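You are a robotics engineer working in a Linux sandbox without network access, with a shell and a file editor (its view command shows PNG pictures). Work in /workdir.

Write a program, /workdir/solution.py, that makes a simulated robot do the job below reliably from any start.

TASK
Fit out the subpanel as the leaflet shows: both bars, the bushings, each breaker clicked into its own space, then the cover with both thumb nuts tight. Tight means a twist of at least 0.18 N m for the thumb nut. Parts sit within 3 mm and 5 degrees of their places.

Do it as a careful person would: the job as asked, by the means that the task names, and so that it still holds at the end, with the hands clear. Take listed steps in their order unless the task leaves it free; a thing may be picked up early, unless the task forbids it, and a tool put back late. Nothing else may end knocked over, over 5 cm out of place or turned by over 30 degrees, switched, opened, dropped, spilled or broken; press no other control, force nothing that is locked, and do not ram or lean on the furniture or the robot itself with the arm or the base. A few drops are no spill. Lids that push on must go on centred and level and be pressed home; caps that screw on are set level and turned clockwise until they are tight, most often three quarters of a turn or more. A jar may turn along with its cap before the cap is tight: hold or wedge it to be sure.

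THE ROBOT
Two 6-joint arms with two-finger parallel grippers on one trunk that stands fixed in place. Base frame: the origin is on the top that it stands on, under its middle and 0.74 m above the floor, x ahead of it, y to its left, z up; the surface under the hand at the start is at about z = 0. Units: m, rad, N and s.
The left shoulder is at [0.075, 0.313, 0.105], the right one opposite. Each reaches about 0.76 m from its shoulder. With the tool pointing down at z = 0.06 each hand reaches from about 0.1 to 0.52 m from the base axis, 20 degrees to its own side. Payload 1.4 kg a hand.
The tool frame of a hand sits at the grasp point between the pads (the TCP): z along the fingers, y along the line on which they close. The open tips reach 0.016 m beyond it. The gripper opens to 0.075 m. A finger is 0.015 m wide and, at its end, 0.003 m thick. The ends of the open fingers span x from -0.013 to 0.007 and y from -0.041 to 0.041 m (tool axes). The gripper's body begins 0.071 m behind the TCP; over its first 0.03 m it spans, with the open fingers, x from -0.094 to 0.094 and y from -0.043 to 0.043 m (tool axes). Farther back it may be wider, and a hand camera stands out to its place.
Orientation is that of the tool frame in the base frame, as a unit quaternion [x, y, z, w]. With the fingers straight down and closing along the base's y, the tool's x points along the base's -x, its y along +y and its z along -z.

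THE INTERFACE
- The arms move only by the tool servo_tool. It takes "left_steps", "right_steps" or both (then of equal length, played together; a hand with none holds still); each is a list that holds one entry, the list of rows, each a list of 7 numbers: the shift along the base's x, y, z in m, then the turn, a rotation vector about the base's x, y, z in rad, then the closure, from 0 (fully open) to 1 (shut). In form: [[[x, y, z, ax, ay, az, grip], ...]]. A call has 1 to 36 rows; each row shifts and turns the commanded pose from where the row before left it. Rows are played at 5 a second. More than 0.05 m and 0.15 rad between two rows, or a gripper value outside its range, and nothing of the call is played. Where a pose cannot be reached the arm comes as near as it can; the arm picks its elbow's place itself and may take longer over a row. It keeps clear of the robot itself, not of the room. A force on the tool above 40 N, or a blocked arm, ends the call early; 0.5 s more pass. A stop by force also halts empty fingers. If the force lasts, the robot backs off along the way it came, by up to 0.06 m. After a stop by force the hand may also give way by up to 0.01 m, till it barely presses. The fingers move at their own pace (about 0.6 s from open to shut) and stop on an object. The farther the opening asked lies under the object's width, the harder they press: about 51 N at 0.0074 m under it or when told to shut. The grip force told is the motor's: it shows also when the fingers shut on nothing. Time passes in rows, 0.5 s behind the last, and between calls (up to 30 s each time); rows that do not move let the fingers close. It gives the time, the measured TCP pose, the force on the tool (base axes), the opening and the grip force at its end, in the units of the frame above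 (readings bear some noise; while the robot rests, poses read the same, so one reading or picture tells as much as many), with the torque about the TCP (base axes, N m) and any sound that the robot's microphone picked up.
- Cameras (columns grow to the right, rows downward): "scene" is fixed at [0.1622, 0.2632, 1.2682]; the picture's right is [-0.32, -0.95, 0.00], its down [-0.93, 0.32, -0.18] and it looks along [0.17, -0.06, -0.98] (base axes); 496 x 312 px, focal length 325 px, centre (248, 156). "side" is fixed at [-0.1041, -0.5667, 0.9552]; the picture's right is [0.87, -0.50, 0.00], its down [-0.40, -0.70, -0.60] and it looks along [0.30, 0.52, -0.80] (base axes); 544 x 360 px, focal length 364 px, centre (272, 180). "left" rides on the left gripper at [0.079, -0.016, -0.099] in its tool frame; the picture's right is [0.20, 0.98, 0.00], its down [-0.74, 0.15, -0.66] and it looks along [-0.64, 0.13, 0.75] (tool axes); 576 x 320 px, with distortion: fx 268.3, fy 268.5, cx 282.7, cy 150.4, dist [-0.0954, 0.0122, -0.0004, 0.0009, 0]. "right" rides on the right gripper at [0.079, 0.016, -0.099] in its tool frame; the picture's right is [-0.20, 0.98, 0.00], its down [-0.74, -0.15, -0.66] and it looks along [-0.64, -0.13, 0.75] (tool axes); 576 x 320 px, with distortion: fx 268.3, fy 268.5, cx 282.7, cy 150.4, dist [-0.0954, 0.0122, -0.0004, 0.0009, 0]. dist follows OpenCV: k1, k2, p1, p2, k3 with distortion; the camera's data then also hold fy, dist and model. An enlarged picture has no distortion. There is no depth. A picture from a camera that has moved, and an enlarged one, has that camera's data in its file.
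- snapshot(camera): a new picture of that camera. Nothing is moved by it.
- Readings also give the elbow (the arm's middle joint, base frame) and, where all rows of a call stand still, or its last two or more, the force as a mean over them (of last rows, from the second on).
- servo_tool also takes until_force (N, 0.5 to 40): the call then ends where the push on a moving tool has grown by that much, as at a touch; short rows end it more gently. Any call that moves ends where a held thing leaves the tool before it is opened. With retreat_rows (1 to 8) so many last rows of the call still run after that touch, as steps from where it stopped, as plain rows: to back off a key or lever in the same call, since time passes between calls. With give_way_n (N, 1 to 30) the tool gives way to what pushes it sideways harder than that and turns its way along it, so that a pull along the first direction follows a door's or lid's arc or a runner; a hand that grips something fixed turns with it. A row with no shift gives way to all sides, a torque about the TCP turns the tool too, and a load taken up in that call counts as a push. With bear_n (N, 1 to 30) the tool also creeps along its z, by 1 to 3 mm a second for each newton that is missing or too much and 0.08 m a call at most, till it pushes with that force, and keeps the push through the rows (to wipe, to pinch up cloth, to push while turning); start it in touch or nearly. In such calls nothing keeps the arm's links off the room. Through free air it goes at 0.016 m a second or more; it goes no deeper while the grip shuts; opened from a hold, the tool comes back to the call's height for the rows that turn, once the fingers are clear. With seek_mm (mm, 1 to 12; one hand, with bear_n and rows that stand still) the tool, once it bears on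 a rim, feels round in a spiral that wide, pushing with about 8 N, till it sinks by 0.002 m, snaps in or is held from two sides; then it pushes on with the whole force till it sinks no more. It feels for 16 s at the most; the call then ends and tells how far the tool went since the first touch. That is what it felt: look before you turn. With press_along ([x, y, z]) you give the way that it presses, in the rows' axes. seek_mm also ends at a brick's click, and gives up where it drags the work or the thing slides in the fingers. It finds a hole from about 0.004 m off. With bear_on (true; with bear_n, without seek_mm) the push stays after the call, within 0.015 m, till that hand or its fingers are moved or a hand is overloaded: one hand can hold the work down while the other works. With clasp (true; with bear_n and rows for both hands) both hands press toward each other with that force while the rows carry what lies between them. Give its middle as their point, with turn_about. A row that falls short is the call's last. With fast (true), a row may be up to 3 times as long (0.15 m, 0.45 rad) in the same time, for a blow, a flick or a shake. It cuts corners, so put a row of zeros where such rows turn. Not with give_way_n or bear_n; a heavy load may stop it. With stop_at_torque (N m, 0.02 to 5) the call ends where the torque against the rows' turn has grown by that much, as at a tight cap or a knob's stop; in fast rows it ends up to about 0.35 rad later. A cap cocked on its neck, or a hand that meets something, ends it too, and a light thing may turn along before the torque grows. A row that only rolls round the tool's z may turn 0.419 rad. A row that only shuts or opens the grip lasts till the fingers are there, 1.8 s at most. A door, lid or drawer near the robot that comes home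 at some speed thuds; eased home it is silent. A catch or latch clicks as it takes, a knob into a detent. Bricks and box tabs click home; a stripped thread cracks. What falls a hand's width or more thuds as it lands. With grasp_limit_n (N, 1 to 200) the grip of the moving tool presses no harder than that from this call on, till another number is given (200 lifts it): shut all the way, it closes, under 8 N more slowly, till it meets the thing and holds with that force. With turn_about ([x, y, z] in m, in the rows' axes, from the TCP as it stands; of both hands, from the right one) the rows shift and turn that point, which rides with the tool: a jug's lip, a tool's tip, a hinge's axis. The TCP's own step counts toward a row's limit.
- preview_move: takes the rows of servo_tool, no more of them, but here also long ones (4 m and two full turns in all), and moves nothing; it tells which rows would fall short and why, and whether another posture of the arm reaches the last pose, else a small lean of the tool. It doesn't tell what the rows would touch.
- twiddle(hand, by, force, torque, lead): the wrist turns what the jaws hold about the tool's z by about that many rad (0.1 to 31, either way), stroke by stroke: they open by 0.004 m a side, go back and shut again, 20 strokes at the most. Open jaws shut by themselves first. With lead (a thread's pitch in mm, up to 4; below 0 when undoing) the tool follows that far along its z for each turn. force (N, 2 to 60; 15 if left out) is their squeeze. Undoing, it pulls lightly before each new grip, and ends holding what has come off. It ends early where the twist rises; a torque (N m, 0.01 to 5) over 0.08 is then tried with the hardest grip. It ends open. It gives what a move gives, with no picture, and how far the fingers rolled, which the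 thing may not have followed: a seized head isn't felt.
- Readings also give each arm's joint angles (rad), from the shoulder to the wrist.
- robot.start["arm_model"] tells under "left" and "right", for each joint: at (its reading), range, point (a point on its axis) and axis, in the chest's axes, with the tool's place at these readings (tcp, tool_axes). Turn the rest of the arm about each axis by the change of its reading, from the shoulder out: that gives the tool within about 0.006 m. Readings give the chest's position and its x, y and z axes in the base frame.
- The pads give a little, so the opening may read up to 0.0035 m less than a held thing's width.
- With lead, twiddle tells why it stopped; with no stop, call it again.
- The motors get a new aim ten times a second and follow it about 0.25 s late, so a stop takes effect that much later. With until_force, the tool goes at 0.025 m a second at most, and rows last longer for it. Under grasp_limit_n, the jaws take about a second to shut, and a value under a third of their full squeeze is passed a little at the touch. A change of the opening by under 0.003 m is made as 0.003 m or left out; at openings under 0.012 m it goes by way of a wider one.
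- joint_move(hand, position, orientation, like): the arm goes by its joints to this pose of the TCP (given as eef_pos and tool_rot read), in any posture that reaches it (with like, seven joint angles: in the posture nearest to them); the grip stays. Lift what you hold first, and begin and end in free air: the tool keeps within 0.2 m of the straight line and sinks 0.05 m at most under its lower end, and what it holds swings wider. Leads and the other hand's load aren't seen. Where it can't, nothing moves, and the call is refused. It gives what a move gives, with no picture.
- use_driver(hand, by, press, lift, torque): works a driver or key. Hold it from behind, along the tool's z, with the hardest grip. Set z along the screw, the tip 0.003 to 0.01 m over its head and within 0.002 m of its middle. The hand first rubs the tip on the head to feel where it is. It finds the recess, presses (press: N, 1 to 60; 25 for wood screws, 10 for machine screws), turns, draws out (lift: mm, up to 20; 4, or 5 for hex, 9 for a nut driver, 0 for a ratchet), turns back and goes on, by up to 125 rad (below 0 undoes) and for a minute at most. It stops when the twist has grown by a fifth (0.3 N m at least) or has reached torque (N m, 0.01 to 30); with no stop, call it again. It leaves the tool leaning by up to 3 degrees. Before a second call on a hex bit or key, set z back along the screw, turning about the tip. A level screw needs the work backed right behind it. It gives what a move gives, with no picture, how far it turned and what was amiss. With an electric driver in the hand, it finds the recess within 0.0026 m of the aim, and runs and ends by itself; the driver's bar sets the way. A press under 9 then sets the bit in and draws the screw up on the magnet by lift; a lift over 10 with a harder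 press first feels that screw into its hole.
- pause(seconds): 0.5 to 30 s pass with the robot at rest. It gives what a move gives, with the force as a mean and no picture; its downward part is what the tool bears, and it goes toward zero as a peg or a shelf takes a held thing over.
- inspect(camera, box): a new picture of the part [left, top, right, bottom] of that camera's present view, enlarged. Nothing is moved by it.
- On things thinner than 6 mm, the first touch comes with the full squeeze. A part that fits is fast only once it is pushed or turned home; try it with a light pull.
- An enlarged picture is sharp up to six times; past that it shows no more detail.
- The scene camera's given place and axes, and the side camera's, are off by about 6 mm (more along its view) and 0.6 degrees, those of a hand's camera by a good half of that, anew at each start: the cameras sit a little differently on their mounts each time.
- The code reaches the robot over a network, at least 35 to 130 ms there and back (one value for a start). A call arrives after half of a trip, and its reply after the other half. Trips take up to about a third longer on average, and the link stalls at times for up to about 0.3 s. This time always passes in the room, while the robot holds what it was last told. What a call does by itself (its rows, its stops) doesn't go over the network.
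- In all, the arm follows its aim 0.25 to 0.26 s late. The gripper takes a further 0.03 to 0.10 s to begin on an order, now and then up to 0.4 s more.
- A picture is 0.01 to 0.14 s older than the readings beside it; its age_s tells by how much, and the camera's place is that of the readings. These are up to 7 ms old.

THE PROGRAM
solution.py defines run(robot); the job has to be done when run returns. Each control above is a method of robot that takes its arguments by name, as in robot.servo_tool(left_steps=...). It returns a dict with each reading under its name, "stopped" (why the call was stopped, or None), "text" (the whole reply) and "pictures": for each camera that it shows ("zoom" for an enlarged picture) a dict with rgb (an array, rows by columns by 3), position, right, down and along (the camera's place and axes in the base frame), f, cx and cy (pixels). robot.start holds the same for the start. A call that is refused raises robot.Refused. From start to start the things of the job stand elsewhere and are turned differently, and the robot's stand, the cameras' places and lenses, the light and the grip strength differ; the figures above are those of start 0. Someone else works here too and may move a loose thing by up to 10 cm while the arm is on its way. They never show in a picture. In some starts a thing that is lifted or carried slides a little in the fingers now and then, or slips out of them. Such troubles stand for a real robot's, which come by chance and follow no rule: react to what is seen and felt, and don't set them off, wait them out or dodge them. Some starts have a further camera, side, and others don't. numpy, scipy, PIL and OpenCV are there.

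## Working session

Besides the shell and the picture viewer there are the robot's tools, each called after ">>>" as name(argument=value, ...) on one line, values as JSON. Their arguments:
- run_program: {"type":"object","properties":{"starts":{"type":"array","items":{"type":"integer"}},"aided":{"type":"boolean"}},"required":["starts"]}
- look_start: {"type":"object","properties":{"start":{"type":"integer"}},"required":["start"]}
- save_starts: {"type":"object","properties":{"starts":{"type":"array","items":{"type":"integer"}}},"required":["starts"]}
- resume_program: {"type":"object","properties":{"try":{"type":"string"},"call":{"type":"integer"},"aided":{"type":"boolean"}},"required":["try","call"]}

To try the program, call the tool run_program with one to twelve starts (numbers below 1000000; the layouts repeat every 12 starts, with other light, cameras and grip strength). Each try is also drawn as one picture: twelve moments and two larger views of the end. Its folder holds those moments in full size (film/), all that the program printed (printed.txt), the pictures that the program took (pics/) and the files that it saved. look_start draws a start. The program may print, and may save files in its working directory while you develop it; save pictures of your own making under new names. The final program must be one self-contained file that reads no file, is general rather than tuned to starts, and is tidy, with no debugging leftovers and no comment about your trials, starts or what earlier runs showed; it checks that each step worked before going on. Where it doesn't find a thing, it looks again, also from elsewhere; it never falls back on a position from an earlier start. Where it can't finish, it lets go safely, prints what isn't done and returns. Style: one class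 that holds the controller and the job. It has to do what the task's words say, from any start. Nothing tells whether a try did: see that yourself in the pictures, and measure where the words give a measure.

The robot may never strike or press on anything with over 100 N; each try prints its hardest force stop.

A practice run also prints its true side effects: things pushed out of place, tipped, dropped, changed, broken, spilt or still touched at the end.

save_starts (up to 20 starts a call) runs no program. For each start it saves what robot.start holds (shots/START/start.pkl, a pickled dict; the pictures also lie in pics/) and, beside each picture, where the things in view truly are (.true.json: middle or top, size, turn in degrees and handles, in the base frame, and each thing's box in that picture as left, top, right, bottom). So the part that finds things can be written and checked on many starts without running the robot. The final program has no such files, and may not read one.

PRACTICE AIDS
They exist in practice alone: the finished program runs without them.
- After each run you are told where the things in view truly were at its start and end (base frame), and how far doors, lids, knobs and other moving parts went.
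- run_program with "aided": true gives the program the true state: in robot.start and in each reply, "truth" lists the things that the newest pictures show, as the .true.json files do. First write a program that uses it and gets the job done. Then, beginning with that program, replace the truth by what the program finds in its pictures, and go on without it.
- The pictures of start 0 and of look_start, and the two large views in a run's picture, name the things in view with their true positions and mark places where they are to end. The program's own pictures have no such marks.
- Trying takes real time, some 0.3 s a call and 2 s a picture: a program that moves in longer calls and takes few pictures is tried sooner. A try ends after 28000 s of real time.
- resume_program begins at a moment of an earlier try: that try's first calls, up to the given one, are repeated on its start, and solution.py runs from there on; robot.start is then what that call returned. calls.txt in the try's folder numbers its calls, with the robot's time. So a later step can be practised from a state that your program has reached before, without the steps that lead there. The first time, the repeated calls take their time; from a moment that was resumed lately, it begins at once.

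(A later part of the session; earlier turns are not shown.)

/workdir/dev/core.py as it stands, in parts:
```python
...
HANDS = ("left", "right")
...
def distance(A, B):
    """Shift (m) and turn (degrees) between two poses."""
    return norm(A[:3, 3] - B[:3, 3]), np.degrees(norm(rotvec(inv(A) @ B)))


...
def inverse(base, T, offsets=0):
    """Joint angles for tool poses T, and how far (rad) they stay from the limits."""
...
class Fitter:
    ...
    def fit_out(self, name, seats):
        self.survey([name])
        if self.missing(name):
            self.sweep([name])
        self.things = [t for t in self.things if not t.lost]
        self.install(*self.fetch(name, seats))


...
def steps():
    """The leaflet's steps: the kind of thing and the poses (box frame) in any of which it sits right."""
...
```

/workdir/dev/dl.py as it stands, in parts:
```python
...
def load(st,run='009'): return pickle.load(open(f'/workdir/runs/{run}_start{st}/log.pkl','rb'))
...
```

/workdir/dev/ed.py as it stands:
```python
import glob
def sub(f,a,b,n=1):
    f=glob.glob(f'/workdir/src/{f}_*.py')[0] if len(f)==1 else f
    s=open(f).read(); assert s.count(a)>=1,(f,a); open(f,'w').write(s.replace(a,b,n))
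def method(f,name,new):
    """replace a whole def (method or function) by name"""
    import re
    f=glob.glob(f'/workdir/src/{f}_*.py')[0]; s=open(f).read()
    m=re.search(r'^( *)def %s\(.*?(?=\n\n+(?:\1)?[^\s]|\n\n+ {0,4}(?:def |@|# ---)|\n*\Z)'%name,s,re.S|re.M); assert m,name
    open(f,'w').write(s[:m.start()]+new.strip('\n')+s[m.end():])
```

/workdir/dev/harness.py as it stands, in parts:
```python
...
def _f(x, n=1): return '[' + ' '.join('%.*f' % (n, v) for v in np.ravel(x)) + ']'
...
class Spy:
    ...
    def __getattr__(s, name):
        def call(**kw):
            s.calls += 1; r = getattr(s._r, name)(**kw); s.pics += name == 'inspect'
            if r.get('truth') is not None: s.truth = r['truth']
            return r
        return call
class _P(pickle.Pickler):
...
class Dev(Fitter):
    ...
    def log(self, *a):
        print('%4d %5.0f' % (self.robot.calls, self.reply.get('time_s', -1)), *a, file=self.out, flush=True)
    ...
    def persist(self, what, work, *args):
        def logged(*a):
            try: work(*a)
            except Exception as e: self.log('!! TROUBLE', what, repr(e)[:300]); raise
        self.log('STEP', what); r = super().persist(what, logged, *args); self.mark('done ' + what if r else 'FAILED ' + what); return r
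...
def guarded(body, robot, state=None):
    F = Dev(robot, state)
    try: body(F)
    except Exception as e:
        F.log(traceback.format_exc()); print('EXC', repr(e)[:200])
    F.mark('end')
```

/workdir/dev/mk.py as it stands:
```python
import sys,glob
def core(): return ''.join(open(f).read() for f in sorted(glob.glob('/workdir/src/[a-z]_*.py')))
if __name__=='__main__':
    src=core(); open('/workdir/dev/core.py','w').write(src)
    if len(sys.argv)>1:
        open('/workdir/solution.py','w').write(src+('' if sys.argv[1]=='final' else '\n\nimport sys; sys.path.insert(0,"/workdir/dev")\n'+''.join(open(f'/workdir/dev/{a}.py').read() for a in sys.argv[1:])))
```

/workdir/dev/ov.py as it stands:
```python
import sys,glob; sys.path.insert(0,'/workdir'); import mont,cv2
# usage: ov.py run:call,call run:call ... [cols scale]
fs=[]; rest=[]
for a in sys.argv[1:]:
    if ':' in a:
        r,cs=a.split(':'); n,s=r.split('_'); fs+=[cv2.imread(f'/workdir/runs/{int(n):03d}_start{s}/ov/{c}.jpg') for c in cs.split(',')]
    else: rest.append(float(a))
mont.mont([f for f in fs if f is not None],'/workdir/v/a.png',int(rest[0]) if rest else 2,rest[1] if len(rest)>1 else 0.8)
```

```bash
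cd /workdir; awk '/STEP cover/{f=1} f' runs/013_start13/log.txt | cut -c1-170 | grep -v "obs [^c].* T True" | grep -v "T None"| head -64; echo =====; grep -E "STEP|TAKE|PUT|TROUBLE|SLID|ADOPT|FIT|MARK|False|stopped|heard" runs/013_start31/log.txt | cut -c1-200 | tail -n +20 | head -100
```

```text
  50   107 STEP cover
  59   107 PIC scene f 1117
  59   107   obs co T True n1020 m0.79 s0 [0.1 -0.2 0.2][0.2 0.0 0.0] j2.09 sh1.00 true-err [-6 7 1] tilt 2
  59   107 TAKE cover left axis 0  lean 11 [283 529 9]
  60   111   mv l 1 [262.0 189.4 181.1] miss [0.3 -0.5 -0.4][-0.2 0.1 0.1] F [0 -0 -0] gap 18.1   
  61   114   mv l 15 [284.4 537.1 79.6] miss [-0.9 -1.0 2.3][-0.2 -0.1 0.2] F [-1 -0 2] gap 18.1   
  62   114 PIC left f 228
  62   114   obs co T True n472 m0.76 s1 [-0.8 -0.5 0.6][0.5 0.4 0.1] j1.92 sh0.43 true-err [-10 7 1] tilt 2
  63   116   mv l 2 [283.8 538.8 52.9] miss [1.7 0.7 -1.1][0.1 0.1 0.1] F [0 0 2] gap 18.1   
  64   117   mv l 2 [280.9 538.7 37.8] miss [-1.2 0.7 -0.3][0.0 0.1 -0.2] F [2 1 -1] gap 18.1   
  65   118   mv l 1 [281.7 538.9 34.3] miss [-0.4 0.9 2.2][0.2 -0.2 -0.2] F [1 0 -1] gap 18.1   
  66   118   mv l 1 [281.9 537.9 32.2] miss [-0.2 -0.1 0.1][0.2 -0.1 0.1] F [-0 0 1] gap 18.1   
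  67   119   mv l 1 [282.4 539.7 31.8] miss [0.6 1.8 -0.4][0.5 -0.2 -0.2] F [2 1 3] gap 7.8   
  68   120   mv l 2 [284.6 536.1 53.9] miss [2.8 -2.9 -6.3][-0.7 -0.5 0.0] F [1 -0 -5] gap 7.8   
  69   121   mv l 1 [283.2 538.7 58.7] miss [1.4 -0.2 -1.4][-0.6 -0.5 0.4] F [1 -0 -5] gap 7.8   
  70   121 PIC left f 228
  70   121   obs co H True n374 m0.65 s47 [-0.9 -4.1 0.5][-0.3 0.1 0.1]  true-err [-11 10 0] tilt 2
  70   121   in hand vs grasp [-0.1 -0.2 -0.0][0.4 -0.1 0.1]
  71   128   mv l 28 [279.3 159.8 125.8] miss [-6.3 5.1 2.0][0.3 0.9 -0.5] F [0 0 -4] gap 7.8   
  72   128 PIC left f 228
  72   128   obs co H True n355 m0.68 s29 [3.0 0.1 0.3][-0.0 -0.1 0.1]  true-err [-4 7 -0] tilt 0
  73   130   mv l 3 [284.0 153.2 104.8] miss [-1.3 -1.5 0.3][0.2 -0.3 0.2] F [0 1 -4] gap 7.8   
  74   130   mv l 1 [286.2 154.5 103.0] miss [0.7 -0.3 -1.5][-0.0 0.3 0.2] F [-1 -0 -5] gap 7.8   
  75   131   mv l 1 [285.3 155.2 102.2] miss [-0.1 0.4 0.7][-0.1 -0.1 0.1] F [1 -1 -4] gap 7.8   
  75   131   FIT lined [-0.1 0.4 17.7] [-0.1 -0.1 0.1]
  76   131 PIC left f 228
  76   131   obs co H True n357 m0.58 s12 [1.8 -0.1 -0.2][-0.1 0.1 -0.2]  true-err [-2 7 1] tilt 1
  77   132   mv l 1 [286.3 153.7 101.6] miss [1.0 -1.1 0.9][-0.0 -0.1 -0.1] F [-2 0 -4] gap 7.8   
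  78   133   mv l 1 [285.7 154.6 101.3] miss [0.4 -0.2 0.5][-0.0 0.0 -0.0] F [1 -1 -4] gap 7.8   
  79   134   mv l 1 [285.3 154.4 101.3] miss [0.0 -0.4 0.5][-0.1 -0.1 -0.1] F [2 -1 -1] gap 7.8   
  80   135   mv l 1 [285.3 155.0 100.4] miss [0.0 0.2 -0.4][-0.1 -0.2 -0.1] F [2 -1 1] gap 7.8   
  81   136   mv l 6 [284.3 154.5 99.8] miss [-1.0 -0.3 16.1][-0.4 -0.1 -0.1] F [-1 2 -1] gap 7.8 {'until_force': 8} stopped in row 3 (left hand): the force on the tool ch
  82   137   mv l 6 [284.2 154.4 99.8] miss [-1.1 -0.4 16.1][-0.4 -0.1 -0.1] F [1 1 1] gap 7.8 {'until_force': 10} stopped in row 3 (left hand): the force on the tool cha
  83   138   mv l 1 [284.4 154.9 100.8] miss [-0.9 0.1 -1.0][0.0 0.1 0.1] F [-0 -1 -5] gap 7.8   
  84   138 PIC left f 228
  84   138   obs co H True n357 m0.60 s5 [1.0 -0.1 -0.4][0.5 0.7 -0.2]  true-err [-2 6 1] tilt 1
  85   139   mv l 1 [285.3 154.6 101.1] miss [0.0 -0.2 0.1][0.4 0.3 0.0] F [2 -1 -2] gap 7.8   
  86   140   mv l 6 [284.8 153.9 99.6] miss [-0.4 -0.9 15.7][0.2 0.2 -0.1] F [2 -1 2] gap 7.8 {'until_force': 8} stopped in row 3 (left hand): the force on the tool chang
  87   141   mv l 6 [284.4 153.6 99.6] miss [-0.8 -1.2 15.6][-0.1 0.2 -0.1] F [2 -0 4] gap 7.8 {'until_force': 10} stopped in row 3 (left hand): the force on the tool cha
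  88   142   mv l 1 [285.0 155.6 100.5] miss [-0.2 0.8 -1.4][0.0 -0.1 0.2] F [2 -1 -2] gap 7.8   
  89   143   mv l 1 [285.8 155.5 101.0] miss [0.6 0.6 -0.9][0.3 -0.0 -0.1] F [-1 1 -5] gap 7.8   
  90   143 PIC left f 228
  90   143   obs co H True n356 m0.59 s3 [0.7 -0.1 -0.1][0.4 0.6 -0.1]  true-err [-2 6 1] tilt 1
  91   144   mv l 1 [286.2 154.9 101.1] miss [-0.1 0.0 -0.0][0.4 0.2 -0.1] F [-1 0 -4] gap 7.8   
  92   145   mv l 6 [285.9 153.8 99.8] miss [-0.4 -1.1 15.8][-0.0 -0.1 -0.3] F [2 -1 5] gap 7.8 {'until_force': 8} stopped in row 3 (left hand): the force on the tool cha
  93   146   mv l 6 [285.3 153.1 99.6] miss [-1.1 -1.8 15.6][-0.3 -0.1 -0.2] F [-1 4 1] gap 7.8 {'until_force': 10} stopped in row 3 (left hand): the force on the tool ch
  94   147   mv l 1 [286.3 154.3 100.1] miss [1.1 -0.6 -2.0][-0.3 0.1 0.2] F [1 -1 -3] gap 7.8   
  95   148   mv l 1 [285.6 155.1 101.9] miss [0.5 0.2 -0.2][0.4 0.2 -0.0] F [0 1 -5] gap 7.8   
  96   148 PIC left f 228
  96   148   obs co H True n357 m0.58 s2 [0.6 -0.0 -0.0][0.5 0.5 -0.1]  true-err [-3 6 1] tilt 1
  97   149   mv l 1 [284.2 154.8 101.5] miss [0.5 -0.1 0.4][0.3 -0.5 0.1] F [2 -1 -2] gap 7.8   
  98   151   mv l 6 [282.9 152.7 85.2] miss [-0.9 -2.2 1.1][-0.4 0.2 0.1] F [-4 2 0] gap 7.8 {'until_force': 8}  
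  98   151   FIT entered [-2.2 -2.3 0.1] [-0.4 0.2 0.1]
  99   152   mv l 1 [282.6 153.1 84.8] miss [-0.3 0.4 2.1][0.0 0.0 0.2] F [-2 0 7] gap 7.8   
 100   153   mv l 1 [282.6 153.2 84.5] miss [0.0 0.1 2.1][-0.2 0.2 -0.0] F [-2 2 13] gap 7.8   
 101   154   mv l 1 [282.1 152.4 84.0] miss [-0.6 -0.8 2.0][-0.3 -0.0 -0.2] F [-2 4 18] gap 7.8   
 102   154   mv l 1 [282.7 152.4 85.2] miss [0.7 0.0 -4.5][-0.0 -0.0 -0.1] F [-4 2 0] gap 7.8   
 102   154   PRESS False
 103   156   mv l 1 [282.9 151.7 85.9] miss [-0.2 -0.2 0.2][-0.1 0.1 0.1] F [-1 -0 0] gap 17.8   
 104   157   mv l 3 [285.1 152.3 128.9] miss [2.5 0.6 -2.0][0.4 -0.4 0.0] F [-1 1 -1] gap 17.8   
 105   157 PIC left f 228
 105   157   obs co B True n453 m0.70 s2 [-0.2 -1.2 1.5][-0.3 0.2 0.2]  true-err [-0 7 1] tilt 0
 105   157   FIT sits True [-0.2 -0.6 1.0] [-0.3 0.1 0.2]
 105   157 == MARK done cover real 148 cpu 26 pics 49
=====
  20    23   ADOPT nut [212 -836 0] up [0.0 -0.0 1.0] score 2.39
  20    23   ADOPT nut [374 -796 0] up [0.0 -0.0 1.0] score 2.26
  49   101 == MARK done prepare real 89 cpu 26 pics 32
  49   101 STEP neutral bar
  58   101 TAKE neutral bar right axis 1  lean 10 [454 66 -0]
  75   122 !! TROUBLE neutral bar RuntimeError('the right arm was held up on its way: None')
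  85   125 !! TROUBLE neutral bar RuntimeError('the right arm was held up on its way: None')
  95   128 !! TROUBLE neutral bar RuntimeError('the right arm was held up on its way: None')
 105   133 !! TROUBLE neutral bar RuntimeError('the right arm was held up on its way: None')
 118   138   FIT lined [-0.9 0.4 13.4] [0.0 0.0 0.0]
 124   143   FIT entered [0.2 -0.6 0.5] [-0.1 -0.1 -0.0]
 127   145   PRESS False
 130   148   FIT sits True [0.1 0.0 -0.0] [-0.1 0.8 -0.2]
 130   148 == MARK done neutral bar real 145 cpu 34 pics 83
 130   148 STEP ground bar
 139   148 TAKE ground bar left axis 1  lean 40 [563 21 -0]
 153   169 PUT [120 -87 0]
 161   180 TAKE ground bar right axis 1  lean 0 [120 -88 0]
 175   208   FIT lined [0.7 0.4 12.2] [0.2 0.1 -0.2]
 179   210   mv r 5 [228.8 -362.1 54.9] miss [0.1 0.3 12.7][0.2 -0.2 0.3] F [-2 0 -0] gap 13.3 {'until_force': 8} stopped in row 3 (right hand): the force on the tool changed by as much as was asked; 
 180   212   mv r 5 [229.1 -361.6 54.5] miss [0.4 0.9 12.3][0.2 -0.2 0.4] F [-1 0 -0] gap 13.3 {'until_force': 10} stopped in row 3 (right hand): the force on the tool changed by as much as was asked;
 186   216   FIT entered [-1.2 -0.9 -0.1] [0.1 0.0 -0.0]
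 189   219   PRESS False
 192   221   FIT sits True [-0.8 -0.1 -0.1] [-0.1 1.5 -0.1]
 192   221 == MARK done ground bar real 214 cpu 38 pics 104
 192   221 STEP bushing
 201   221 TAKE bushing right axis 1  lean 0 [428 -451 -0]
 204   227   obs bu T False n245 m0.02 s0 [-0.2 -0.1 -0.0][-0.0 0.0 0.0] j-0.33 sh1.00 true-err [-46 -104 -0] tilt 0
 204   227   ADOPT bushing [457 -360 -0] up [-0.0 -0.0 1.0] score 2.34
 204   227 !! TROUBLE bushing RuntimeError('a thing is not where it was')
 213   227 TAKE bushing right axis 1  lean 0 [458 -360 -0]
 227   244   FIT lined [-0.3 -0.8 28.5] [-0.1 -0.0 -0.2]
 231   249   mv r 10 [188.0 -238.7 57.5] miss [-0.7 0.5 1.6][0.2 -0.0 0.2] F [1 -0 2] gap 15.1 {'until_force': 8} stopped in row 10 (right hand): the force on the tool changed by as much as was asked;
 231   249   FIT entered [-0.7 0.4 0.5] [0.2 0.0 0.2]
 234   251   PRESS False
 237   253   FIT sits True [0.0 0.0 0.1] [0.3 0.5 0.1]
 237   253 == MARK done bushing real 259 cpu 42 pics 129
 237   253 STEP bushing
 246   253 TAKE bushing right axis 1  lean 10 [486 -168 -0]
 261   273   FIT lined [-0.1 -0.0 28.8] [0.2 0.2 -0.3]
 263   276   FIT entered [-0.3 -0.9 -0.8] [-0.1 0.1 0.1]
 267   279   PRESS False
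 270   281   FIT sits True [-0.3 -0.1 -0.4] [-0.3 1.3 -0.6]
 270   281 == MARK done bushing real 293 cpu 45 pics 144
 270   281 STEP bushing
 279   281 TAKE bushing right axis 1  lean 0 [492 -51 -0]
 280   290 !! TROUBLE bushing RuntimeError('the right arm was held up on its way: None')
 289   290 TAKE bushing right axis 1  lean 0 [492 -51 -0]
 301   301   mv r 1 [493.4 -60.8 30.4] miss [-0.9 -6.6 6.0][-1.1 -0.3 -0.5] F [4 3 8] gap 0.0  stopped in row 1 (right hand): the force on the tool passed its limit at 70 N (the reading stops so far: 
 305   306 !! TROUBLE bushing RuntimeError('the fingers did not close on the bushing')
 314   306 TAKE bushing left axis 1  lean 40 [492 -51 0]
 316   310 !! TROUBLE bushing RuntimeError('the right arm was held up on its way: None')
 325   310 TAKE bushing left axis 1  lean 40 [492 -51 0]
 329   327   obs bu T False n244 m0.24 s8 [-1.5 -1.8 0.0][0.0 -0.0 3.6] j0.17 sh1.00 true-err [1 15 5] tilt 90
 329   327 !! TROUBLE bushing RuntimeError('a thing is not where it was')
 338   327   ADOPT bushing [478 -81 -0] up [-0.0 -0.0 1.0] score 1.76
 338   327 TAKE bushing right axis 1  lean 0 [478 -81 -0]
 342   347   obs bu T False n246 m0.36 s1 [1.0 -0.9 -0.0][0.0 -0.1 -1.6] j1.25 sh1.00 true-err [-13 -15 5] tilt 90
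 342   347 !! TROUBLE bushing RuntimeError('a thing is not where it was')
 363   360 TAKE bushing right axis 1  lean 0 [478 -81 -0]
 366   370   obs bu T False n245 m0.35 s2 [0.4 0.8 0.2][0.1 -0.2 -2.5] j1.18 sh1.00 true-err [-13 -15 5] tilt 90
 366   370 !! TROUBLE bushing RuntimeError('a thing is not where it was')
 387   383 TAKE bushing right axis 1  lean 0 [478 -81 -0]
 390   394   obs bu T False n245 m0.35 s1 [0.8 -0.8 -0.0][0.1 -0.2 -2.3] j1.23 sh1.00 true-err [-13 -15 5] tilt 90
 390   394 !! TROUBLE bushing RuntimeError('a thing is not where it was')
 411   406 TAKE bushing right axis 1  lean 0 [478 -81 -0]
 414   417   obs bu T False n245 m0.40 s2 [0.1 0.2 0.1][0.1 -0.2 -2.7] j1.23 sh1.00 true-err [-13 -15 5] tilt 90
 414   417 !! TROUBLE bushing RuntimeError('a thing is not where it was')
 435   430 TAKE bushing right axis 1  lean 0 [478 -81 -0]
 438   440   obs bu T False n245 m0.36 s1 [0.3 -0.7 -0.0][0.1 -0.1 -1.2] j1.23 sh1.00 true-err [-13 -15 5] tilt 90
 438   440 !! TROUBLE bushing RuntimeError('a thing is not where it was')
 459   453 TAKE bushing right axis 1  lean 0 [478 -81 -0]
 462   464   obs bu T False n245 m0.36 s2 [1.1 -1.2 -0.1][0.1 -0.2 -1.7] j1.26 sh1.00 true-err [-13 -15 5] tilt 90
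 462   464 !! TROUBLE bushing RuntimeError('a thing is not where it was')
 462   464 == MARK FAILED bushing real 471 cpu 72 pics 289
 462   464 == MARK end real 471 cpu 72 pics 289
```

```bash
cd /workdir; awk '$1>=72 && $1<=78 || $1>=114 && $1<=118 || $1>=173 && $1<=186 || $1>=279 && $1<=316' runs/013_start31/log.txt | grep -v "obs .* T [TN]" | cut -c1-150; python3 dev/ov.py 13_13:62,70,76,105 13_31:297,342 2 0.75
```

```text
  72   120   mv r 2 [452.3 64.5 41.5] miss [-4.0 -3.7 -10.5][-0.7 1.1 0.1] F [2 3 -2] gap 13.0   
  73   121   mv r 1 [451.3 65.5 53.9] miss [-5.2 -2.7 2.1][-0.2 0.3 -0.2] F [3 2 -1] gap 13.0   
  74   121 PIC right f 306
  74   121   obs neba H True n177 m0.68 s3 [-0.2 -1.9 -0.4][0.6 -0.0 0.0]  true-err [-6 -10 3] tilt 1
  74   121   in hand vs grasp [-1.4 -0.1 -0.2][-0.0 0.5 -0.0]
  75   122   mv r 17 [450.4 64.7 60.9] miss [205.3 324.4 -14.2][2.4 -0.3 13.4] F [2 2 -1] gap 13.0   
  75   122 !! TROUBLE neutral bar RuntimeError('the right arm was held up on its way: None')
  75   122 RECOVER
 114   133 PIC scene f 961
 115   136   mv r 5 [231.2 -248.2 79.2] miss [-0.6 -2.2 -2.2][-0.8 0.8 0.1] F [-1 -0 -1] gap 13.0   
 116   136 PIC right f 228
 116   136   obs neba H True n179 m0.73 s0 [-0.0 0.1 0.3][0.2 -0.0 -0.2]  true-err [-13 -7 1] tilt 1
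 117   138   mv r 2 [231.8 -246.5 63.5] miss [0.2 -0.5 1.3][0.1 -0.1 -0.1] F [-1 1 0] gap 13.0   
 118   138   mv r 1 [230.8 -245.6 59.6] miss [-0.9 0.4 0.4][0.0 0.0 0.0] F [-0 -0 0] gap 13.0   
 118   138   FIT lined [-0.9 0.4 13.4] [0.0 0.0 0.0]
 173   206 PIC right f 228
 173   206   obs grba H True n216 m0.76 s1 [-0.1 0.2 0.7][-0.5 -0.2 -0.1]  true-err [-16 -7 1] tilt 1
 174   207   mv r 2 [228.9 -362.9 60.0] miss [0.1 -0.6 0.3][0.2 0.5 -0.2] F [-0 1 -0] gap 13.3   
 175   208   mv r 1 [229.5 -362.0 55.7] miss [0.8 0.4 -0.9][0.3 0.1 -0.2] F [0 0 -1] gap 13.3   
 175   208   FIT lined [0.7 0.4 12.2] [0.2 0.1 -0.2]
 176   208 PIC right f 228
 176   208   obs grba H True n219 m0.78 s0 [-0.1 -0.0 0.4][-0.5 0.1 -0.0]  true-err [-15 -8 1] tilt 1
 177   209   mv r 1 [229.3 -362.0 55.9] miss [0.6 0.5 0.5][-0.1 0.0 -0.3] F [1 -0 -1] gap 13.3   
 178   209   mv r 1 [228.8 -362.4 55.2] miss [0.2 0.0 -0.2][0.0 -0.1 0.2] F [1 1 3] gap 13.3   
 179   210   mv r 5 [228.8 -362.1 54.9] miss [0.1 0.3 12.7][0.2 -0.2 0.3] F [-2 0 -0] gap 13.3 {'until_force': 8} stopped in row 3 (right hand): the f
 180   212   mv r 5 [229.1 -361.6 54.5] miss [0.4 0.9 12.3][0.2 -0.2 0.4] F [-1 0 -0] gap 13.3 {'until_force': 10} stopped in row 3 (right hand): the 
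 181   212   mv r 1 [228.7 -362.7 55.8] miss [0.1 -0.2 -0.6][-0.2 -0.1 0.1] F [0 -1 -2] gap 13.3   
 182   212 PIC right f 228
 182   212   obs grba H True n217 m0.79 s1 [0.0 0.2 0.3][-0.9 -0.1 -0.1]  true-err [-15 -8 1] tilt 1
 183   213   mv r 1 [228.6 -363.8 55.2] miss [0.0 -1.2 -0.2][-0.3 0.3 -0.2] F [-1 2 -2] gap 13.3   
 184   214   mv r 1 [228.9 -363.2 55.5] miss [0.3 -0.6 0.2][-0.1 -0.0 -0.2] F [2 -0 -1] gap 13.3   
 185   215   mv r 1 [228.5 -363.0 55.2] miss [-0.1 -0.4 -0.1][-0.1 0.1 0.2] F [1 0 -0] gap 13.3   
 186   216   mv r 5 [227.4 -363.5 43.2] miss [-1.2 -1.0 0.8][0.1 0.1 -0.0] F [0 1 -0] gap 13.3 {'until_force': 8}  
 186   216   FIT entered [-1.2 -0.9 -0.1] [0.1 0.0 -0.0]
 279   281 PIC scene f 961
 279   281 TAKE bushing right axis 1  lean 0 [492 -51 -0]
 280   290   mv r 33 [523.7 -29.1 77.1] miss [30.1 25.1 13.2][5.4 -7.8 -0.2] F [-4 -2 -3] gap 26.2   
 280   290 !! TROUBLE bushing RuntimeError('the right arm was held up on its way: None')
 280   290 RECOVER
 289   290 PIC scene f 961
 289   290 TAKE bushing right axis 1  lean 0 [492 -51 -0]
 290   293   mv r 6 [486.6 -56.6 58.4] miss [-6.4 -3.2 -9.0][-1.0 0.8 0.4] F [4 2 -0] gap 26.2   
 291   293 PIC right f 228
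 292   295   mv r 5 [492.8 -54.0 67.0] miss [-0.1 -0.1 0.5][0.5 -0.7 0.2] F [2 1 -0] gap 26.2   
 293   295 PIC right f 228
 294   295 PIC right f 523
 295   296   mv r 2 [491.8 -54.3 65.6] miss [-1.2 -0.7 22.5][1.5 -3.0 0.2] F [1 1 -1] gap 26.2   
 296   297   mv r 2 [492.6 -54.9 53.9] miss [-0.3 -1.2 10.6][1.2 -1.9 0.2] F [-0 1 -2] gap 26.2   
 297   298   mv r 3 [487.6 -58.5 37.7] miss [-5.7 -5.3 9.5][-0.8 -0.0 0.4] F [-3 -0 13] gap 26.2   
 298   299   mv r 2 [497.3 -53.3 27.6] miss [4.1 0.2 -0.2][0.1 -0.8 0.6] F [-4 0 13] gap 26.8   
 299   300   mv r 1 [496.4 -52.8 26.8] miss [3.0 0.6 5.0][-0.1 -0.8 0.3] F [2 4 19] gap 26.8   
 300   300   mv r 1 [494.4 -54.3 24.1] miss [1.1 -0.9 2.2][-0.3 -0.7 0.3] F [0 2 18] gap 26.8   
 301   301   mv r 1 [493.4 -60.8 30.4] miss [-0.9 -6.6 6.0][-1.1 -0.3 -0.5] F [4 3 8] gap 0.0  stopped in row 1 (right hand): the force on the tool pa
 302   302   mv r 1 [494.9 -59.6 30.7] miss [1.5 1.2 0.4][0.1 -0.2 0.4] F [3 2 7] gap 25.9   stops so far: 1, the hardest at 70 N
 303   304   mv r 3 [512.9 -44.4 71.1] miss [18.1 15.9 -2.8][3.5 -3.7 -0.0] F [3 1 -0] gap 26.0   stops so far: 1, the hardest at 70 N
 304   305   mv r 2 [505.7 -50.1 74.0] miss [10.9 10.1 -0.3][2.6 -2.7 -0.1] F [-5 -3 -3] gap 26.0   stops so far: 1, the hardest at 70 N
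 305   306   mv r 1 [492.7 -60.3 72.1] miss [-1.9 -0.5 -3.3][0.6 -0.2 -0.2] F [-4 -3 -3] gap 26.0   stops so far: 1, the hardest at 70 N
 305   306 !! TROUBLE bushing RuntimeError('the fingers did not close on the bushing')
 305   306 RECOVER
 314   306 PIC scene f 961
 314   306 TAKE bushing left axis 1  lean 40 [492 -51 0]
 316   310   mv r 37 [491.0 -89.4 93.4] miss [522.0 508.6 -169.9][14.8 -42.5 -129.6] F [4 3 2] gap 26.0   stops so far: 1, the hardest at 70 N
 316   310 !! TROUBLE bushing RuntimeError('the right arm was held up on its way: None')
 316   310 RECOVER[ WARN:0@0.021] global loadsave.cpp:275 findDecoder imread_('/workdir/runs/013_start31/ov/297.jpg'): can't open/read file: check file path/integrity
```

View /workdir/v/a.png

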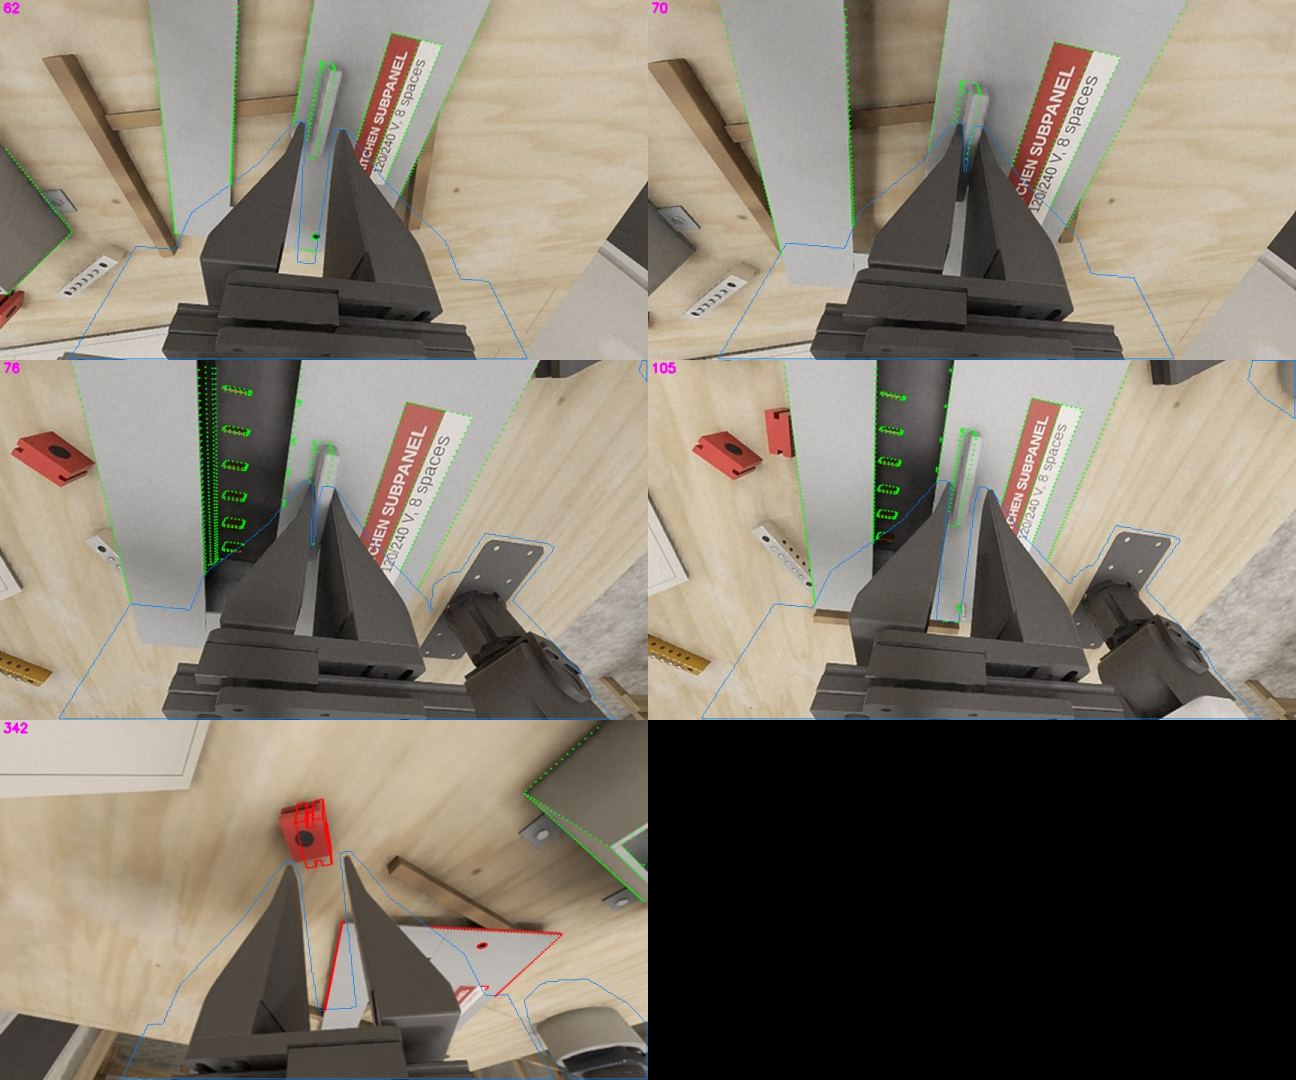

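```bash
cd /workdir; sed -n '72,76p;280p;295,297p' runs/013_start31/calls.txt | cut -c1-400; python3 - <<'E'
import sys,pickle; sys.path.insert(0,'/workdir/dev')
from core import *
np.set_printoptions(precision=3,suppress=True,linewidth=200)
f=open('/workdir/runs/013_start31/moves.pkl','rb'); M=[]
while True:
    try: M.append(pickle.load(f))
    except EOFError: break
st=pickle.load(open('/workdir/shots/7/start.pkl','rb'))
base={h:np.add(st["chest position"], st["arm_model"][h]["point"][0])[:2] for h in HANDS}; print(base)
for i,(h,r0,ps,r1,F,r,o) in enumerate(M):
    d=distance(r1,ps[-1])
    if d[0]>0.006 and not o and abs(F[2])<10:
        print(i,h,'%.0f'%(d[0]*1e3),'from',inverse(base[h],r0)[0],'goal',inverse(base[h],ps[-1])[0],'got',inverse(base[h],r1)[0])
E
```

```text
72 120.3 s servo_tool
73 121.2 s servo_tool
74 121.2 s inspect
75 122.4 s servo_tool
76 122.5 s inspect
280 289.6 s servo_tool
295 295.8 s servo_tool
296 296.7 s servo_tool
297 297.9 s servo_tool
{'left': array([0.06, 0.3 ]), 'right': array([ 0.06, -0.3 ])}
19 right 8 from [ 0.644  1.031  0.541  1.378 -0.18   1.975] goal [ 0.648  1.103  0.492  1.412 -0.188  1.972] got [ 0.647  1.097  0.505  1.367 -0.188  1.972]
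20 right 15 from [ 0.647  1.097  0.505  1.367 -0.188  1.972] goal [ 0.648  1.1    0.497  1.409 -0.187  1.971] got [ 0.648  1.106  0.483  1.354 -0.186  1.973]
21 right 16 from [ 0.648  1.106  0.483  1.354 -0.186  1.973] goal [ 0.647  1.073  0.613  1.32  -0.187  1.971] got [ 0.646  1.091  0.591  1.401 -0.192  1.973]
22 right 14 from [ 0.646  1.091  0.591  1.401 -0.192  1.973] goal [ 0.647  1.07   0.618  1.317 -0.187  1.971] got [ 0.645  1.072  0.614  1.382 -0.193  1.965]
26 right 16 from [ 0.648  1.057  0.658  1.277 -0.181  1.974] goal [ 0.648  1.111  0.432  1.449 -0.181  1.974] got [ 0.647  1.086  0.477  1.356 -0.183  1.973]
27 right 29 from [ 0.647  1.086  0.477  1.356 -0.183  1.973] goal [ 0.648  1.107  0.442  1.444 -0.18   1.974] got [ 0.648  1.12   0.428  1.323 -0.183  1.972]
28 right 12 from [ 0.648  1.12   0.428  1.323 -0.183  1.972] goal [ 0.648  1.105  0.444  1.443 -0.18   1.974] got [ 0.647  1.072  0.548  1.396 -0.181  1.971]
29 right 6 from [ 0.647  1.072  0.548  1.396 -0.181  1.971] goal [ 0.648  1.103  0.449  1.44  -0.18   1.974] got [ 0.65   1.045  0.552  1.401 -0.179  1.98 ]
30 right 384 from [ 0.651  1.044  0.555  1.398 -0.175  1.979] goal [-0.077 -0.366  2.319  1.147 -0.189  1.476] got [ 0.65   1.026  0.561  1.402 -0.179  1.979]
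31 right 380 from [ 0.65   1.026  0.561  1.402 -0.179  1.979] goal [-0.078 -0.368  2.32   1.148 -0.189  1.476] got [ 0.65   0.981  0.583  1.411 -0.178  1.989]
32 right 379 from [ 0.65   0.981  0.583  1.411 -0.178  1.989] goal [-0.078 -0.368  2.32   1.148 -0.189  1.476] got [ 0.649  0.952  0.582  1.421 -0.179  1.991]
33 right 26 from [ 0.649  0.952  0.582  1.421 -0.179  1.991] goal [-0.078 -0.368  2.32   1.148 -0.189  1.476] got [-0.125 -0.361  2.318  1.243 -0.141  1.436]
126 right 41 from [-0.126 -0.569  2.296  1.336  0.15   1.429] goal [ 0.628  1.006  0.544  1.482 -0.021 -1.557] got [ 0.635  1.03   0.476  1.362 -0.014 -1.548]
127 right 11 from [ 0.635  1.03   0.476  1.362 -0.014 -1.548] goal [ 0.628  1.006  0.544  1.482 -0.021 -1.557] got [ 0.633  0.963  0.661  1.431 -0.014 -1.56 ]
129 right 23 from [ 0.629  0.966  0.625  1.434 -0.02  -1.551] goal [ 0.626  1.087  0.477  1.518 -0.029 -1.548] got [ 0.629  0.962  0.632  1.43  -0.02  -1.549]
130 right 11 from [ 0.629  0.962  0.632  1.43  -0.02  -1.549] goal [ 0.626  1.087  0.477  1.517 -0.029 -1.548] got [ 0.625  0.988  0.628  1.427 -0.027 -1.551]
135 right 9 from [ 0.627  1.034  0.663  1.378 -0.018 -1.553] goal [ 0.627  1.034  0.663  1.378 -0.018 -1.553] got [ 0.623  1.015  0.677  1.389  0.001 -1.548]
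137 right 24 from [ 0.623  1.02   0.666  1.39   0.001 -1.555] goal [ 0.625  0.989  0.546  1.495  0.005 -1.561] got [ 0.626  1.006  0.537  1.399 -0.007 -1.558]
138 right 15 from [ 0.626  1.006  0.537  1.399 -0.007 -1.558] goal [ 0.625  0.987  0.549  1.493  0.005 -1.561] got [ 0.625  0.974  0.583  1.407 -0.004 -1.558]
140 right 748 from [ 0.625  0.941  0.65   1.43  -0.    -1.557] goal [-1.879 -0.192  1.481  1.243 -0.024 -0.021] got [ 0.577  0.86   0.715  1.447  0.002 -1.539]
141 right 15 from [ 0.577  0.86   0.715  1.447  0.002 -1.539] goal [-1.879 -0.192  1.481  1.243 -0.024 -0.021] got [-1.946 -0.138  1.437  1.246 -0.117 -0.077]
```

```bash
cd /workdir/dev; python3 - <<'E'
import sys; sys.path.insert(0,'/workdir/dev')
from ed import *
H='/workdir/dev/harness.py'
sub(H,'''        return r
    def take(''','''        if not r and not o and distance(a.read, poses[-1])[0] > 0.008 and a.force[2] < 8: self.log('  TEXT', _f(a.q, 3), _f(self.reply[a.name + '_joint angles'], 3), [l[:400] for l in txt.split('\\n') if not l.startswith(('left_', 'right_', 'time_s', 'chest', 'truth'))])
        return r
    def take(''')
E
cat > x5.py <<'E'
def body(F):
    F.persist('nb',F.fit_out,*steps()[0]) if 0 else F.fit_out(*steps()[0])
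def run(robot): guarded(body,robot,'/workdir/runs/013_start31/state_49.pkl')
E
python3 mk.py harness x5
```

```text
(no output)
```

>>> resume_program(try="013_start31", call=49)

```text
start 31: the program ran to its end; ended at 122 s after 26 calls; force stops 0; side effects: sub neutral is still touched; picture: runs/014_start31/film.png
truly, at the start (base frame, m): neutral bar middle [0.46, 0.076, 0.008], turned -77.0 degrees; ground bar middle [0.568, 0.033, 0.008], turned -15.0 degrees; cable bushing middle [0.497, -0.156, 0.013], turned -54.0 degrees; cable bushing middle [0.5, -0.039, 0.013], turned 124.0 degrees; cable bushing middle [0.446, -0.44, 0.013], turned 162.0 degrees; subpanel cover middle [0.271, 0.075, 0.023], turned -63.0 degrees; orange double breaker middle [0.508, -0.564, 0.025], turned 18.0 degrees; yellow breaker middle [0.439, -0.242, 0.012], turned -168.0 degrees; white breaker middle [0.259, -0.498, 0.012], turned 130.0 degrees; blue breaker middle [0.033, -0.527, 0.012], turned -70.0 degrees; yellow breaker middle [0.373, -0.708, 0.012], turned -1.0 degrees; yellow breaker middle [0.401, -0.555, 0.012], turned -179.0 degrees; white breaker middle [0.093, -0.645, 0.012], turned 59.0 degrees; thumb nut middle [0.216, -0.83, 0.008], turned 142.0 degrees; thumb nut middle [0.378, -0.79, 0.008], turned 18.0 degrees; leaflet middle [0.655, -0.265, 0.133], turned -92.0 degrees
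truly, at the end (base frame, m): neutral bar middle [0.455, 0.049, 0.057], turned -78.0 degrees; ground bar middle [0.568, 0.033, 0.008], turned -15.0 degrees; cable bushing middle [0.497, -0.156, 0.013], turned -54.0 degrees; cable bushing middle [0.5, -0.039, 0.013], turned 124.0 degrees; cable bushing middle [0.446, -0.44, 0.013], turned 162.0 degrees; subpanel cover middle [0.271, 0.075, 0.023], turned -63.0 degrees; orange double breaker middle [0.508, -0.564, 0.025], turned 18.0 degrees; yellow breaker middle [0.439, -0.242, 0.012], turned -168.0 degrees; white breaker middle [0.259, -0.498, 0.012], turned 130.0 degrees; blue breaker middle [0.033, -0.527, 0.012], turned -70.0 degrees; yellow breaker middle [0.373, -0.708, 0.012], turned -1.0 degrees; yellow breaker middle [0.401, -0.555, 0.012], turned -179.0 degrees; white breaker middle [0.093, -0.645, 0.012], turned 59.0 degrees; thumb nut middle [0.216, -0.83, 0.008], turned 142.0 degrees; thumb nut middle [0.378, -0.79, 0.008], turned 18.0 degrees; leaflet middle [0.655, -0.265, 0.133], turned -92.0 degrees
EXC RuntimeError('the right arm was held up on its way: None')
```

```bash
cd /workdir; grep -E "mv|TEXT" runs/014_start31/log.txt | cut -c1-700 | head -40
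```

```text
  59   104   mv r 1 [352.8 -332.0 143.2] miss [-0.3 -0.6 0.9][0.0 -0.1 -0.1] F [1 -0 -1] gap 24.2   
  60   110   mv r 31 [455.6 66.9 64.5] miss [1.5 0.6 -0.1][0.5 -1.0 -0.1] F [-3 -3 -1] gap 24.2   
  63   112   mv r 2 [463.6 73.9 42.0] miss [8.1 6.2 0.9][1.5 -1.9 -0.2] F [-4 -3 -1] gap 24.2   
  63   112   TEXT [0.647 1.108 0.486 1.368 -0.189 1.975] [0.648 1.103 0.000 0.497 1.361 1.381 1.974] ["right joints allow a turn about the tool's z of: [0.0, 0.0]"]
  64   113   mv r 1 [474.2 83.7 49.7] miss [18.2 16.1 9.8][3.9 -4.9 0.2] F [-3 -2 -2] gap 24.2   
  64   113   TEXT [0.650 1.118 0.449 1.329 -0.191 1.971] [0.649 1.127 0.000 0.429 1.342 1.379 1.969] ["right joints allow a turn about the tool's z of: [0.0, 0.0]"]
  65   114   mv r 3 [443.1 57.8 16.3] miss [-12.1 -10.4 -11.2][-2.9 3.9 0.0] F [2 2 0] gap 24.2   
  65   114   TEXT [0.645 1.101 0.591 1.399 -0.188 1.968] [0.644 1.103 0.000 0.586 1.401 1.381 1.969] ["right joints allow a turn about the tool's z of: [0.0, -0.175]"]
  66   115   mv r 2 [441.5 56.3 27.4] miss [-13.7 -11.9 -0.1][-2.7 3.7 -0.1] F [-2 -1 -1] gap 24.2   
  66   115   TEXT [0.644 1.074 0.598 1.412 -0.188 1.970] [0.644 1.066 0.000 0.613 1.403 1.382 1.969] ["right joints allow a turn about the tool's z of: [0.0, -0.175]"]
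  67   116   mv r 2 [451.1 66.1 19.9] miss [-4.2 -1.8 -0.3][-0.5 0.7 0.2] F [-0 0 -0] gap 24.2   
  68   117   mv r 1 [455.7 67.5 19.7] miss [0.4 -0.2 -0.2][0.1 -0.2 0.1] F [-3 -2 -1] gap 24.2   
  69   118   mv r 1 [455.6 68.2 19.9] miss [-0.1 0.7 0.2][-0.1 -0.1 -0.0] F [2 1 1] gap 13.1   
  70   118   mv r 2 [462.4 72.2 51.5] miss [7.2 4.3 3.3][1.6 -2.1 -0.0] F [-3 -3 -2] gap 13.1   
  70   118   TEXT [0.646 1.078 0.504 1.372 -0.184 1.970] [0.646 1.075 0.000 0.510 1.368 1.388 1.970] ["right joints allow a turn about the tool's z of: [0.0, 0.0]"]
  71   119   mv r 1 [478.7 85.5 57.4] miss [22.9 17.9 10.8][4.6 -6.0 0.1] F [-5 -2 -2] gap 13.1   
  71   119   TEXT [0.648 1.116 0.424 1.328 -0.184 1.970] [0.649 1.115 0.000 0.424 1.328 1.386 1.970] ["right joints allow a turn about the tool's z of: [0.0, 0.0]"]
  72   120   mv r 2 [454.0 66.5 36.8] miss [-0.9 -1.2 -12.4][-0.4 0.7 -0.1] F [2 2 -2] gap 13.0   
  72   120   TEXT [0.647 1.091 0.529 1.394 -0.184 1.971] [0.648 1.086 0.000 0.539 1.388 1.388 1.970] ["right joints allow a turn about the tool's z of: [0.0, 0.0]"]
  73   121   mv r 1 [452.4 65.1 36.5] miss [-2.4 -2.5 -12.9][-0.7 0.9 -0.2] F [2 2 -2] gap 13.0   
  73   121   TEXT [0.647 1.081 0.550 1.389 -0.182 1.972] [0.646 1.084 0.000 0.545 1.393 1.388 1.970] ['right hand out of reach, approached as far as the arm can: row 1 (row 1: joint 4 at its end (1 is at the shoulder); short by 0.014 m and 0.017 rad)', "right joints allow a turn about the tool's z of: [0.0, 0.0]"]
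  75   122   mv r 17 [447.5 39.5 70.2] miss [203.5 298.6 -5.5][1.1 1.8 12.3] F [3 2 -1] gap 13.0   
  75   122   TEXT [0.612 0.962 0.643 1.429 -0.182 1.958] [0.611 0.960 0.000 0.646 1.428 1.388 1.958] ['right hand out of reach, approached as far as the arm can: row 3 (row 3: joint 4 at its end (1 is at the shoulder); short by 0.01 m and 0.0 rad)', "right joints allow a turn about the tool's z of: [0.0, 0.0]"]
```

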